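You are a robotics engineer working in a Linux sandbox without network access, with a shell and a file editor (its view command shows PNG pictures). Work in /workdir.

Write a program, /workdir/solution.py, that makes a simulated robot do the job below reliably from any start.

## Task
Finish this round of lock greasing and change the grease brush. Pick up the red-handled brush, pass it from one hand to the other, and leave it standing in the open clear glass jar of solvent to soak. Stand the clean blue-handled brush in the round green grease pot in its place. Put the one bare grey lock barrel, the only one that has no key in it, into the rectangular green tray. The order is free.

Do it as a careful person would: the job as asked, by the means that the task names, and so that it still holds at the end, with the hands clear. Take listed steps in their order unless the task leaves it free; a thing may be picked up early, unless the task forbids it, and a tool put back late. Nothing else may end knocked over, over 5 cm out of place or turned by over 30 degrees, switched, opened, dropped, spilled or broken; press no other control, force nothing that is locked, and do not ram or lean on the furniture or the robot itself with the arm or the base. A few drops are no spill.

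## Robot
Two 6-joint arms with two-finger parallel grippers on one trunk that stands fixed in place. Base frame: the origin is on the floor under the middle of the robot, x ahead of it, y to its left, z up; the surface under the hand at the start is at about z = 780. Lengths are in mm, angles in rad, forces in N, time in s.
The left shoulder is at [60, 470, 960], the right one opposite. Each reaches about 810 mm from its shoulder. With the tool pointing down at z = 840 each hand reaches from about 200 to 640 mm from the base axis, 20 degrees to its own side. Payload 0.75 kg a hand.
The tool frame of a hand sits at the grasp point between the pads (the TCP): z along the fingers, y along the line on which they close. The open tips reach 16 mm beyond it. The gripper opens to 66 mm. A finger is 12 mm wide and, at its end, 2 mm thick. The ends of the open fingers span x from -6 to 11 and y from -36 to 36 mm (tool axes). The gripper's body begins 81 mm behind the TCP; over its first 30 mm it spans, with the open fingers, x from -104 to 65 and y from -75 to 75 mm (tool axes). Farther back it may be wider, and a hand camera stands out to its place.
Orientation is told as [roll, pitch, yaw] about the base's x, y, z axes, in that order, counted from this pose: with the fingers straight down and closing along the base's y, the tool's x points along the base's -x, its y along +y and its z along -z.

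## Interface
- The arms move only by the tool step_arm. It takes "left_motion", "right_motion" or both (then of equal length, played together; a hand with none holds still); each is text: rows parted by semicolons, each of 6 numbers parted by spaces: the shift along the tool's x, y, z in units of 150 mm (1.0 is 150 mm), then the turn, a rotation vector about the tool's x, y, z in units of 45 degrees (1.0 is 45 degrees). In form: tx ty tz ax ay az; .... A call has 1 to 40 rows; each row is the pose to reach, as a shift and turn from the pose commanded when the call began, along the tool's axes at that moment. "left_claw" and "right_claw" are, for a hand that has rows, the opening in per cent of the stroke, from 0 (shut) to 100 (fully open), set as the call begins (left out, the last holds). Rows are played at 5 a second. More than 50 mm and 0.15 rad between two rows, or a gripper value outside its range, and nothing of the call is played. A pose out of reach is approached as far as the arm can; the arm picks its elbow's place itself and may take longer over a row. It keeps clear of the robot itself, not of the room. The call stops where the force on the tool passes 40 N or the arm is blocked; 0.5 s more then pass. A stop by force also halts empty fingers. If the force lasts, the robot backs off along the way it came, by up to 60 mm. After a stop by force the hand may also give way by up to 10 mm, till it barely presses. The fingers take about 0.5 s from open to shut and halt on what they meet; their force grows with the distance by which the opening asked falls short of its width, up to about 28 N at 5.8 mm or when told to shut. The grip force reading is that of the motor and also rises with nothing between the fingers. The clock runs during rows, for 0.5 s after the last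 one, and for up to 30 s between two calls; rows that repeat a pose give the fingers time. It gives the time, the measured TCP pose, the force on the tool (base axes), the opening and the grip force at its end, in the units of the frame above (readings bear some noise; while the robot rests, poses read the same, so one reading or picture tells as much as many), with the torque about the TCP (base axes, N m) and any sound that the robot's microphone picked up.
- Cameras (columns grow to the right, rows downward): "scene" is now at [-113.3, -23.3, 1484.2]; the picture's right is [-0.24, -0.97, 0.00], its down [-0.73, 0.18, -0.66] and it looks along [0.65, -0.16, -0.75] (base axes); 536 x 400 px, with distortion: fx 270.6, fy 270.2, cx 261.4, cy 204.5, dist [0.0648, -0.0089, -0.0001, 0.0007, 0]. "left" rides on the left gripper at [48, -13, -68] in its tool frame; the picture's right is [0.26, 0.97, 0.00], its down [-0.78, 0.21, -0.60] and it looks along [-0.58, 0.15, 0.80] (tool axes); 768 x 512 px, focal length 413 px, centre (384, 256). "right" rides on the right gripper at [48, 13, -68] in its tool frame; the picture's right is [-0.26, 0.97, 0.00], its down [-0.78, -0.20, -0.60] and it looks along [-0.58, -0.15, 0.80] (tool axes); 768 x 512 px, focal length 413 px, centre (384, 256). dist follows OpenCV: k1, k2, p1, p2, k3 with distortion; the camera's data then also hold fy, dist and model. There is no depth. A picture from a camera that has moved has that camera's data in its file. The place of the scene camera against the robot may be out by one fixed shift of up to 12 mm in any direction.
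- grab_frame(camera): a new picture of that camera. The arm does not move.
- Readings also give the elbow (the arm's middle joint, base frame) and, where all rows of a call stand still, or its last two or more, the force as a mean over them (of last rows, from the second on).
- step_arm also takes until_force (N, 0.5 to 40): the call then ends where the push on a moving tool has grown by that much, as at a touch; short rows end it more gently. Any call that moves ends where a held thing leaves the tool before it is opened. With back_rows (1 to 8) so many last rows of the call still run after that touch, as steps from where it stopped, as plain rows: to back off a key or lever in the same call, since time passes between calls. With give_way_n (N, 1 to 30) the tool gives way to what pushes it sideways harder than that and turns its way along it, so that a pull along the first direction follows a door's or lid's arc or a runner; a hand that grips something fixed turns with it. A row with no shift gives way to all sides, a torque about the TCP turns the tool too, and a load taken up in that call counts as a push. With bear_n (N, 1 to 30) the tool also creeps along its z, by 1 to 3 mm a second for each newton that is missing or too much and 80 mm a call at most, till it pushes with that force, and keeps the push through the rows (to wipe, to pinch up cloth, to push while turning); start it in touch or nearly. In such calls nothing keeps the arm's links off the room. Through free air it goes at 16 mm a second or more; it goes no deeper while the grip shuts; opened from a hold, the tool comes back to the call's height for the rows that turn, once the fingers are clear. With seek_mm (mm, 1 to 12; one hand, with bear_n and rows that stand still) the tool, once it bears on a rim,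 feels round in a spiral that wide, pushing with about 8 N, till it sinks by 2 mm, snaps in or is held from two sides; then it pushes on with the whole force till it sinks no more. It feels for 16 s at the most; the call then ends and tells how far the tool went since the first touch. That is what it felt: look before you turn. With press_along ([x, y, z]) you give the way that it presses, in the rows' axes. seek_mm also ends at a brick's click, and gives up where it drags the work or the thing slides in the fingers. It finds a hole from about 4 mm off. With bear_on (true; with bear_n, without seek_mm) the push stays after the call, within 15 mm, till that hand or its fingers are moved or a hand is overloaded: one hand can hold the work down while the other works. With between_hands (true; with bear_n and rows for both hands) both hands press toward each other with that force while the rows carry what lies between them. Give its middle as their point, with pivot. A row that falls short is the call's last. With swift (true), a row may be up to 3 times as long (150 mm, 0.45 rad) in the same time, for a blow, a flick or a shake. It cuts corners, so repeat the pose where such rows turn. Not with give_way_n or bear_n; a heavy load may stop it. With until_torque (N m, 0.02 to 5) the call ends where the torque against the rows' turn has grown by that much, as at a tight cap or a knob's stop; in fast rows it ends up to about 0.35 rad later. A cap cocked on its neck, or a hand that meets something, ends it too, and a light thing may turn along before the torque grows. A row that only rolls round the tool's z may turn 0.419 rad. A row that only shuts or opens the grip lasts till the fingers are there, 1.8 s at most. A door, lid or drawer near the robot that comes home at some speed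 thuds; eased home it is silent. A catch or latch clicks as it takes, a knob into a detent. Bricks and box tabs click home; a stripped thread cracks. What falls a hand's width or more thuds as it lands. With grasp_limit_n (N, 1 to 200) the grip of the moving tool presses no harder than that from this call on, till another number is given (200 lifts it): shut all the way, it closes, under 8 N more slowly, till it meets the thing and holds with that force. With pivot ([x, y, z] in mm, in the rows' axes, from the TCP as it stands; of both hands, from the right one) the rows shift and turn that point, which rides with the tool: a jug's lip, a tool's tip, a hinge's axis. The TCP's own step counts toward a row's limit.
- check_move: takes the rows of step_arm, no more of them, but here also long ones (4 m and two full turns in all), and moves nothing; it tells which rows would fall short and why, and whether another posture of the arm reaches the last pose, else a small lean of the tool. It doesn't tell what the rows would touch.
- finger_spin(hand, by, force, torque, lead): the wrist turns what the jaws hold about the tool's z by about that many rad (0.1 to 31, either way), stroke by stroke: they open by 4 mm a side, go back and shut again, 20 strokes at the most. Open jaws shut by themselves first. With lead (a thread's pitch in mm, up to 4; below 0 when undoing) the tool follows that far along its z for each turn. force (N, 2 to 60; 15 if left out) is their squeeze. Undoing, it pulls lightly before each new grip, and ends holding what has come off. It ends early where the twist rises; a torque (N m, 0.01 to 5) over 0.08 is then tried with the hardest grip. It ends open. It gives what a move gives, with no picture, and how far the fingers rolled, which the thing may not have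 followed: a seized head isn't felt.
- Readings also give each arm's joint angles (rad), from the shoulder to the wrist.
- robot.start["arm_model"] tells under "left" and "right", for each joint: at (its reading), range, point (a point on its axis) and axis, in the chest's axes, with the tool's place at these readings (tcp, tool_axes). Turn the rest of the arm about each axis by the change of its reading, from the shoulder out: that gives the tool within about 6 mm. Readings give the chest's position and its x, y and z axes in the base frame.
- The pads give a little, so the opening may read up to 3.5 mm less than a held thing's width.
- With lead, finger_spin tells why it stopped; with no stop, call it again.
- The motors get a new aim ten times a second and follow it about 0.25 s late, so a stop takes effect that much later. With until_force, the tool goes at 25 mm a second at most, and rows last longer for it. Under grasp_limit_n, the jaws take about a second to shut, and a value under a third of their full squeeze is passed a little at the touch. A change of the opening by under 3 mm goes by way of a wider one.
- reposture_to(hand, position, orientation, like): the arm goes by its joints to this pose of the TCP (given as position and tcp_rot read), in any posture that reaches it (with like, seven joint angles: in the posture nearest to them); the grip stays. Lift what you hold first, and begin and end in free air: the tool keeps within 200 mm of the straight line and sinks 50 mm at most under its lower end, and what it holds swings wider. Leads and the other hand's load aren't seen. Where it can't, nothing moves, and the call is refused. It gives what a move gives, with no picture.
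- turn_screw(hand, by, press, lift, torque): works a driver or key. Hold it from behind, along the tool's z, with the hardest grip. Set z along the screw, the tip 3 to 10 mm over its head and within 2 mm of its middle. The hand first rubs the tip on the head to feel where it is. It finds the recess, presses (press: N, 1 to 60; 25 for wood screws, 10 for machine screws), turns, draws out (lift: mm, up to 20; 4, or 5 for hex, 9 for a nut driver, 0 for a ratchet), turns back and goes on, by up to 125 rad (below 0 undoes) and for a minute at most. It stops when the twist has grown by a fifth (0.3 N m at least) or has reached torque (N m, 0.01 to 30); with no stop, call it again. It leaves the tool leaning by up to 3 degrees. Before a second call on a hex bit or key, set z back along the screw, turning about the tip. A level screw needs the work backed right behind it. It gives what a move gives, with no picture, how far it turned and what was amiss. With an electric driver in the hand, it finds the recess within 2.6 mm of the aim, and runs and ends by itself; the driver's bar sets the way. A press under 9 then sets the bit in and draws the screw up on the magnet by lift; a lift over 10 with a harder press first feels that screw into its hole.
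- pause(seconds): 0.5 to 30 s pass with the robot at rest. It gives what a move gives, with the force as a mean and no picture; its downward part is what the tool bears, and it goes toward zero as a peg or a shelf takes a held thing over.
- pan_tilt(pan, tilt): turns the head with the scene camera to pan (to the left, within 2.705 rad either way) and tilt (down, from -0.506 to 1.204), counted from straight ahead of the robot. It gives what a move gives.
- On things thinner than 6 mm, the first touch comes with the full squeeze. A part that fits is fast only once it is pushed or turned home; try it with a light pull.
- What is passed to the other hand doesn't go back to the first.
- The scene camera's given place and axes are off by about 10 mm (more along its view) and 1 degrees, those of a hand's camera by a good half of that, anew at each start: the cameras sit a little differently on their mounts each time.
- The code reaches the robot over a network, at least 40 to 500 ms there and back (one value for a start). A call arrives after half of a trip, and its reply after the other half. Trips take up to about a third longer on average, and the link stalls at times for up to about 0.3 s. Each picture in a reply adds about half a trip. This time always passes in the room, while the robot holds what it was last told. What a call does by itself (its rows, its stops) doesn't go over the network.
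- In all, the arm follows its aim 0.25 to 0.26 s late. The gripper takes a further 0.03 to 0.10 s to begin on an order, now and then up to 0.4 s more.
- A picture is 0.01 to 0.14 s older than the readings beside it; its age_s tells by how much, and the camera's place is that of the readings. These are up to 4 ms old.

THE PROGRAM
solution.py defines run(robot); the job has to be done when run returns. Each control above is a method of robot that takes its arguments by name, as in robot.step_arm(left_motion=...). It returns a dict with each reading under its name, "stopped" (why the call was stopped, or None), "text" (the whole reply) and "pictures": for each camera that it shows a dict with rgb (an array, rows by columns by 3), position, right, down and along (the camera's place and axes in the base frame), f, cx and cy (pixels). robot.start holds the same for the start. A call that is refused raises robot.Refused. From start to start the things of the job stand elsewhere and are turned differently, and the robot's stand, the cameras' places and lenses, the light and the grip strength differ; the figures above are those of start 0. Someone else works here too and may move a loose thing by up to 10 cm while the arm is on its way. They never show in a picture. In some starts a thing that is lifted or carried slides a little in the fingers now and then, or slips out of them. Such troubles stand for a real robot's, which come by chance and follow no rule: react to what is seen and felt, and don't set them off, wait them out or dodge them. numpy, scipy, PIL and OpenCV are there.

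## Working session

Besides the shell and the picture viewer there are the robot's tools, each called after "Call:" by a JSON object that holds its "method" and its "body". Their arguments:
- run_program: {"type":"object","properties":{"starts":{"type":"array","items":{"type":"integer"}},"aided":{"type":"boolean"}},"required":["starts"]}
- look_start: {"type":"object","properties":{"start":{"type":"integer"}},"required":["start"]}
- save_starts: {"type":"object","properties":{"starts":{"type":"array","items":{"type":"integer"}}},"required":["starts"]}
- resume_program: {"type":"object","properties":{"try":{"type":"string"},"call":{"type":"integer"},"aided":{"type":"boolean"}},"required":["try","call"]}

Start 0 reads:
time_s: 0.0
left_position: [279.9, 76.8, 1079.1]
left_tcp_rot: [0.009, 0.005, -0.002]
left_ft_force: [0.2, -0.5, 0.8]
left_torque: [0.01, -0.01, 0.02]
left_width: 66.1
left_grasp_force: 0.0
left_joint angles: [1.059, 0.347, 0.0, 1.031, 0.002, 1.773, 1.059]
left_elbow: [139.0, 333.0, 1221.1]
right_position: [309.5, -171.5, 1073.4]
right_tcp_rot: [-0.005, 0.007, 0.0]
right_ft_force: [0.5, 0.6, 1.0]
right_torque: [-0.05, 0.02, 0.0]
right_width: 65.7
right_grasp_force: 0.1
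right_joint angles: [0.873, 0.108, 0.0, 1.391, 0.002, 1.651, 0.873]
right_elbow: [121.6, -400.1, 1249.7]
chest position: [0.0, 0.1, 960.1]
chest axes: [[1.0, 0.0, 0.0], [0.0, 1.0, 0.0], [0.0, 0.0, 1.0]]
head pan, tilt: [-0.243, 0.843]
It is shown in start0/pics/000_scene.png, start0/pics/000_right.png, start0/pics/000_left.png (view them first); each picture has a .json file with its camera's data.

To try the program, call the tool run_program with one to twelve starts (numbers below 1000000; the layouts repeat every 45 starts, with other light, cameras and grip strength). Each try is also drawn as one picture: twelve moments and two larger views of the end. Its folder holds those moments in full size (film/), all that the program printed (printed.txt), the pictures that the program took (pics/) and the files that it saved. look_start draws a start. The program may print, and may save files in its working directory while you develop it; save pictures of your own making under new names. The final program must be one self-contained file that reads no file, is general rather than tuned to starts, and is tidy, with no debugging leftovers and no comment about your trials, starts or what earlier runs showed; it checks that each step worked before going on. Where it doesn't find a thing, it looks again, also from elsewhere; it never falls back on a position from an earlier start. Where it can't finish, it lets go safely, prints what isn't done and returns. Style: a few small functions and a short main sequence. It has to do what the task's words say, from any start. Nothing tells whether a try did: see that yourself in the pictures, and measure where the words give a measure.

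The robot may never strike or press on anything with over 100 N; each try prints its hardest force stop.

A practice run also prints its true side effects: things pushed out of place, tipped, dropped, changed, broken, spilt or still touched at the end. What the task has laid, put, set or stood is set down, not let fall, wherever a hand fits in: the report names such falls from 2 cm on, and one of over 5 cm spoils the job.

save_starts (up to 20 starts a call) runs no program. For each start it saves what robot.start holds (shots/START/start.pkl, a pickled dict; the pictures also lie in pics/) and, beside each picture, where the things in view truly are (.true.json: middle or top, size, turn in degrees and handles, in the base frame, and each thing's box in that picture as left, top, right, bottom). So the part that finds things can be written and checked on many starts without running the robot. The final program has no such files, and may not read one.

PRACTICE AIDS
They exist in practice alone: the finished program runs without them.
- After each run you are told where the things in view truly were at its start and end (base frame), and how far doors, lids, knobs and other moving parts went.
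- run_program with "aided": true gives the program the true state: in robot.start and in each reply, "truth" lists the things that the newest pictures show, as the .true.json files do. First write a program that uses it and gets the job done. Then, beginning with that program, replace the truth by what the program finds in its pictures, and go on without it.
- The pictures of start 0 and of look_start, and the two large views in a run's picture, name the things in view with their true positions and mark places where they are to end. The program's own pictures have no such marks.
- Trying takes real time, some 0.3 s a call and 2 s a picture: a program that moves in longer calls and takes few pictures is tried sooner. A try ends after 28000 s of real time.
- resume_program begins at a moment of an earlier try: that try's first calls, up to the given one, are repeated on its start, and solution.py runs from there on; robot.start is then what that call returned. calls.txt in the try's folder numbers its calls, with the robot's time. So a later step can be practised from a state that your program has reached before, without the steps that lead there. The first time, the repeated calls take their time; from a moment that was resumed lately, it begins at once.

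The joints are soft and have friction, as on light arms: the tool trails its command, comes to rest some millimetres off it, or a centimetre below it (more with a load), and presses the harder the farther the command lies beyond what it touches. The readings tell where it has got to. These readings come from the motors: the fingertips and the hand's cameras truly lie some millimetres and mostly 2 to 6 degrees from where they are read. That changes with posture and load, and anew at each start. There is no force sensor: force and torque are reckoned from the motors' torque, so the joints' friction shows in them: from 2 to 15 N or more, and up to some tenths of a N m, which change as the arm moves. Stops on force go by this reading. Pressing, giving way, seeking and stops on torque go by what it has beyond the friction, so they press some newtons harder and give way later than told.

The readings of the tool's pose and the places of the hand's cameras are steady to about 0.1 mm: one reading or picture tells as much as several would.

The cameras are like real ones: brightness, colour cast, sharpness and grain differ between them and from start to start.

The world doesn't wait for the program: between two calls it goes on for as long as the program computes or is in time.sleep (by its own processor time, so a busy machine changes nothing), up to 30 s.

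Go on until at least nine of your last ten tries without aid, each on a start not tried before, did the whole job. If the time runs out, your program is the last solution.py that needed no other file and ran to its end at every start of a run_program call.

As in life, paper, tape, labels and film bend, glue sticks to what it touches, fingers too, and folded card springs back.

```bash
cd /workdir; ls -laR . | head -50; cat start0/pics/*.json; nproc; free -g; python3 -c "import cv2, scipy, numpy; print(cv2.__version__, scipy.__version__, numpy.__version__)"; pip list 2>/dev/null
```

```text
.:
total 16
drwxr-xr-x  4 agent agent 4096 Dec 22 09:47 .
drwxr-xr-x 22 root  root  4096 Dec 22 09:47 ..
drwxr-xr-x  2 agent agent 4096 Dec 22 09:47 pics
drwxr-xr-x  3 agent agent 4096 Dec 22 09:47 start0

./pics:
total 8
drwxr-xr-x 2 agent agent 4096 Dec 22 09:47 .
drwxr-xr-x 4 agent agent 4096 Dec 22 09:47 ..

./start0:
total 12
drwxr-xr-x 3 agent agent 4096 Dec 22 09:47 .
drwxr-xr-x 4 agent agent 4096 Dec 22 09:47 ..
drwxr-xr-x 2 agent agent 4096 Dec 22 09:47 pics

./start0/pics:
total 1236
drwxr-xr-x 2 agent agent   4096 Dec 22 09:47 .
drwxr-xr-x 3 agent agent   4096 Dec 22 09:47 ..
-rw-r--r-- 1 agent agent    193 Jan  1  1970 000_left.json
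-rw-r--r-- 1 agent agent 473974 Jan  1  1970 000_left.png
-rw-r--r-- 1 agent agent    199 Jan  1  1970 000_right.json
-rw-r--r-- 1 agent agent 493895 Jan  1  1970 000_right.png
-rw-r--r-- 1 agent agent    276 Jan  1  1970 000_scene.json
-rw-r--r-- 1 agent agent 273815 Jan  1  1970 000_scene.png
{"position": [232.0, 62.7, 1146.9], "right": [-0.2551, 0.9668, 0.011], "down": [0.7795, 0.1989, 0.5939], "along": [0.5721, 0.1601, -0.8044], "f": 413.3, "cx": 384.0, "cy": 256.0, "age_s": 0.03}{"position": [262.7, -158.4, 1141.6], "right": [0.2553, 0.9668, -0.0064], "down": [0.7801, -0.2021, 0.5921], "along": [0.5711, -0.1562, -0.8059], "f": 413.3, "cx": 384.0, "cy": 256.0, "age_s": 0.042}{"position": [-113.3, -23.3, 1484.2], "right": [-0.2405, -0.9707, 0.0], "down": [-0.7251, 0.1796, -0.6648], "along": [0.6453, -0.1599, -0.747], "f": 270.6, "cx": 261.4, "cy": 204.5, "fy": 270.2, "dist": [0.0648, -0.0089, -0.0001, 0.0007, 0], "model": "radial", "age_s": 0.042}2
               total        used        free      shared  buff/cache   available
Mem:               3           0           3           0           0           3
Swap:              0           0           0
4.12.0 1.16.1 2.3.5
```

View /workdir/start0/pics/000_scene.png

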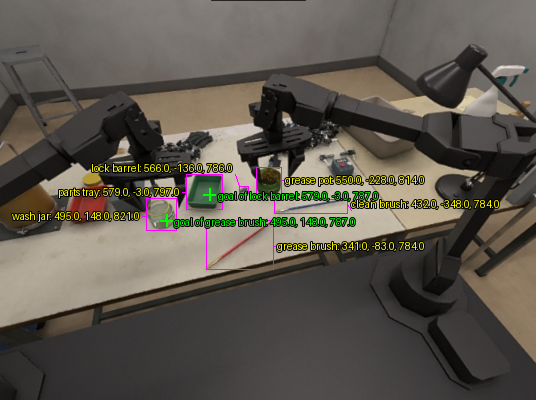

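View /workdir/start0/pics/000_left.png

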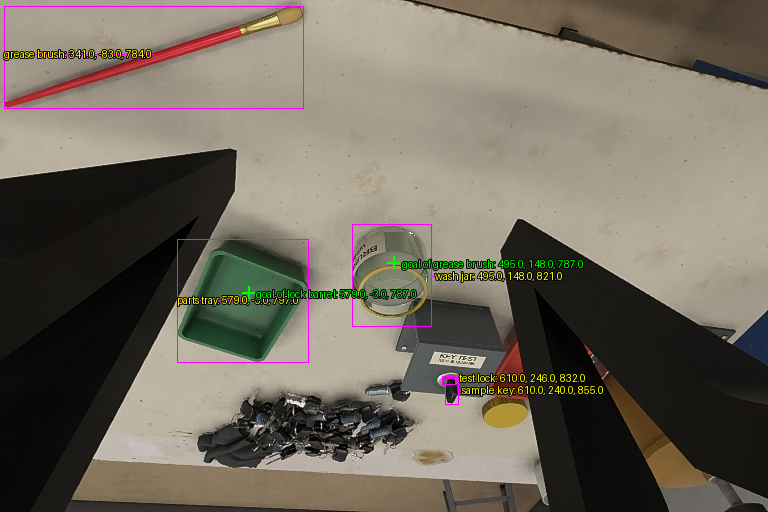

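View /workdir/start0/pics/000_right.png

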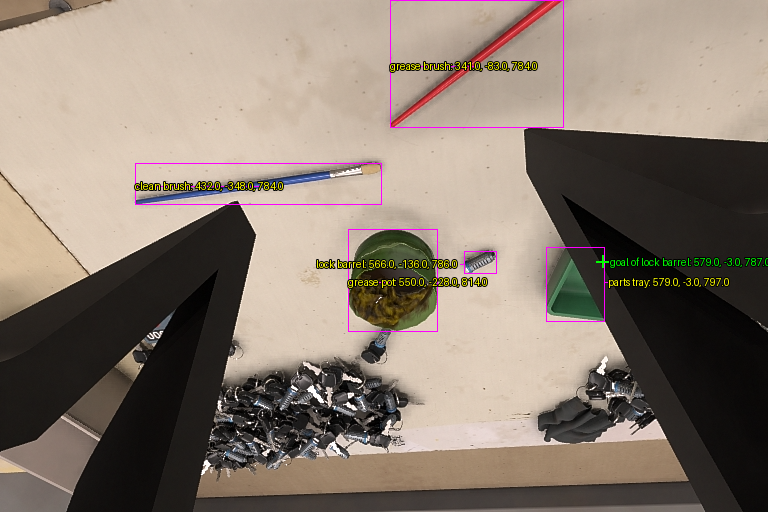

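Call:
{"method": "save_starts", "body": {"starts": [0,1,2,3,4,5,6,7,8,9,10,11,12,13,14,15,16,17,18,19]}}

```text
shots/0: start.pkl, pics/000_scene.true.json, pics/000_right.true.json, pics/000_left.true.json
shots/1: start.pkl, pics/000_scene.true.json, pics/000_right.true.json, pics/000_left.true.json
shots/2: start.pkl, pics/000_scene.true.json, pics/000_right.true.json, pics/000_left.true.json
shots/3: start.pkl, pics/000_scene.true.json, pics/000_right.true.json, pics/000_left.true.json
shots/4: start.pkl, pics/000_scene.true.json, pics/000_right.true.json, pics/000_left.true.json
shots/5: start.pkl, pics/000_scene.true.json, pics/000_right.true.json, pics/000_left.true.json
shots/6: start.pkl, pics/000_scene.true.json, pics/000_right.true.json, pics/000_left.true.json
shots/7: start.pkl, pics/000_scene.true.json, pics/000_right.true.json, pics/000_left.true.json
shots/8: start.pkl, pics/000_scene.true.json, pics/000_right.true.json, pics/000_left.true.json
shots/9: start.pkl, pics/000_scene.true.json, pics/000_right.true.json, pics/000_left.true.json
shots/10: start.pkl, pics/000_scene.true.json, pics/000_right.true.json, pics/000_left.true.json
shots/11: start.pkl, pics/000_scene.true.json, pics/000_right.true.json, pics/000_left.true.json
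shots/12: start.pkl, pics/000_scene.true.json, pics/000_right.true.json, pics/000_left.true.json
shots/13: start.pkl, pics/000_scene.true.json, pics/000_right.true.json, pics/000_left.true.json
shots/14: start.pkl, pics/000_scene.true.json, pics/000_right.true.json, pics/000_left.true.json
shots/15: start.pkl, pics/000_scene.true.json, pics/000_right.true.json, pics/000_left.true.json
shots/16: start.pkl, pics/000_scene.true.json, pics/000_right.true.json, pics/000_left.true.json
shots/17: start.pkl, pics/000_scene.true.json, pics/000_right.true.json, pics/000_left.true.json
shots/18: start.pkl, pics/000_scene.true.json, pics/000_right.true.json, pics/000_left.true.json
shots/19: start.pkl, pics/000_scene.true.json, pics/000_right.true.json, pics/000_left.true.json
```

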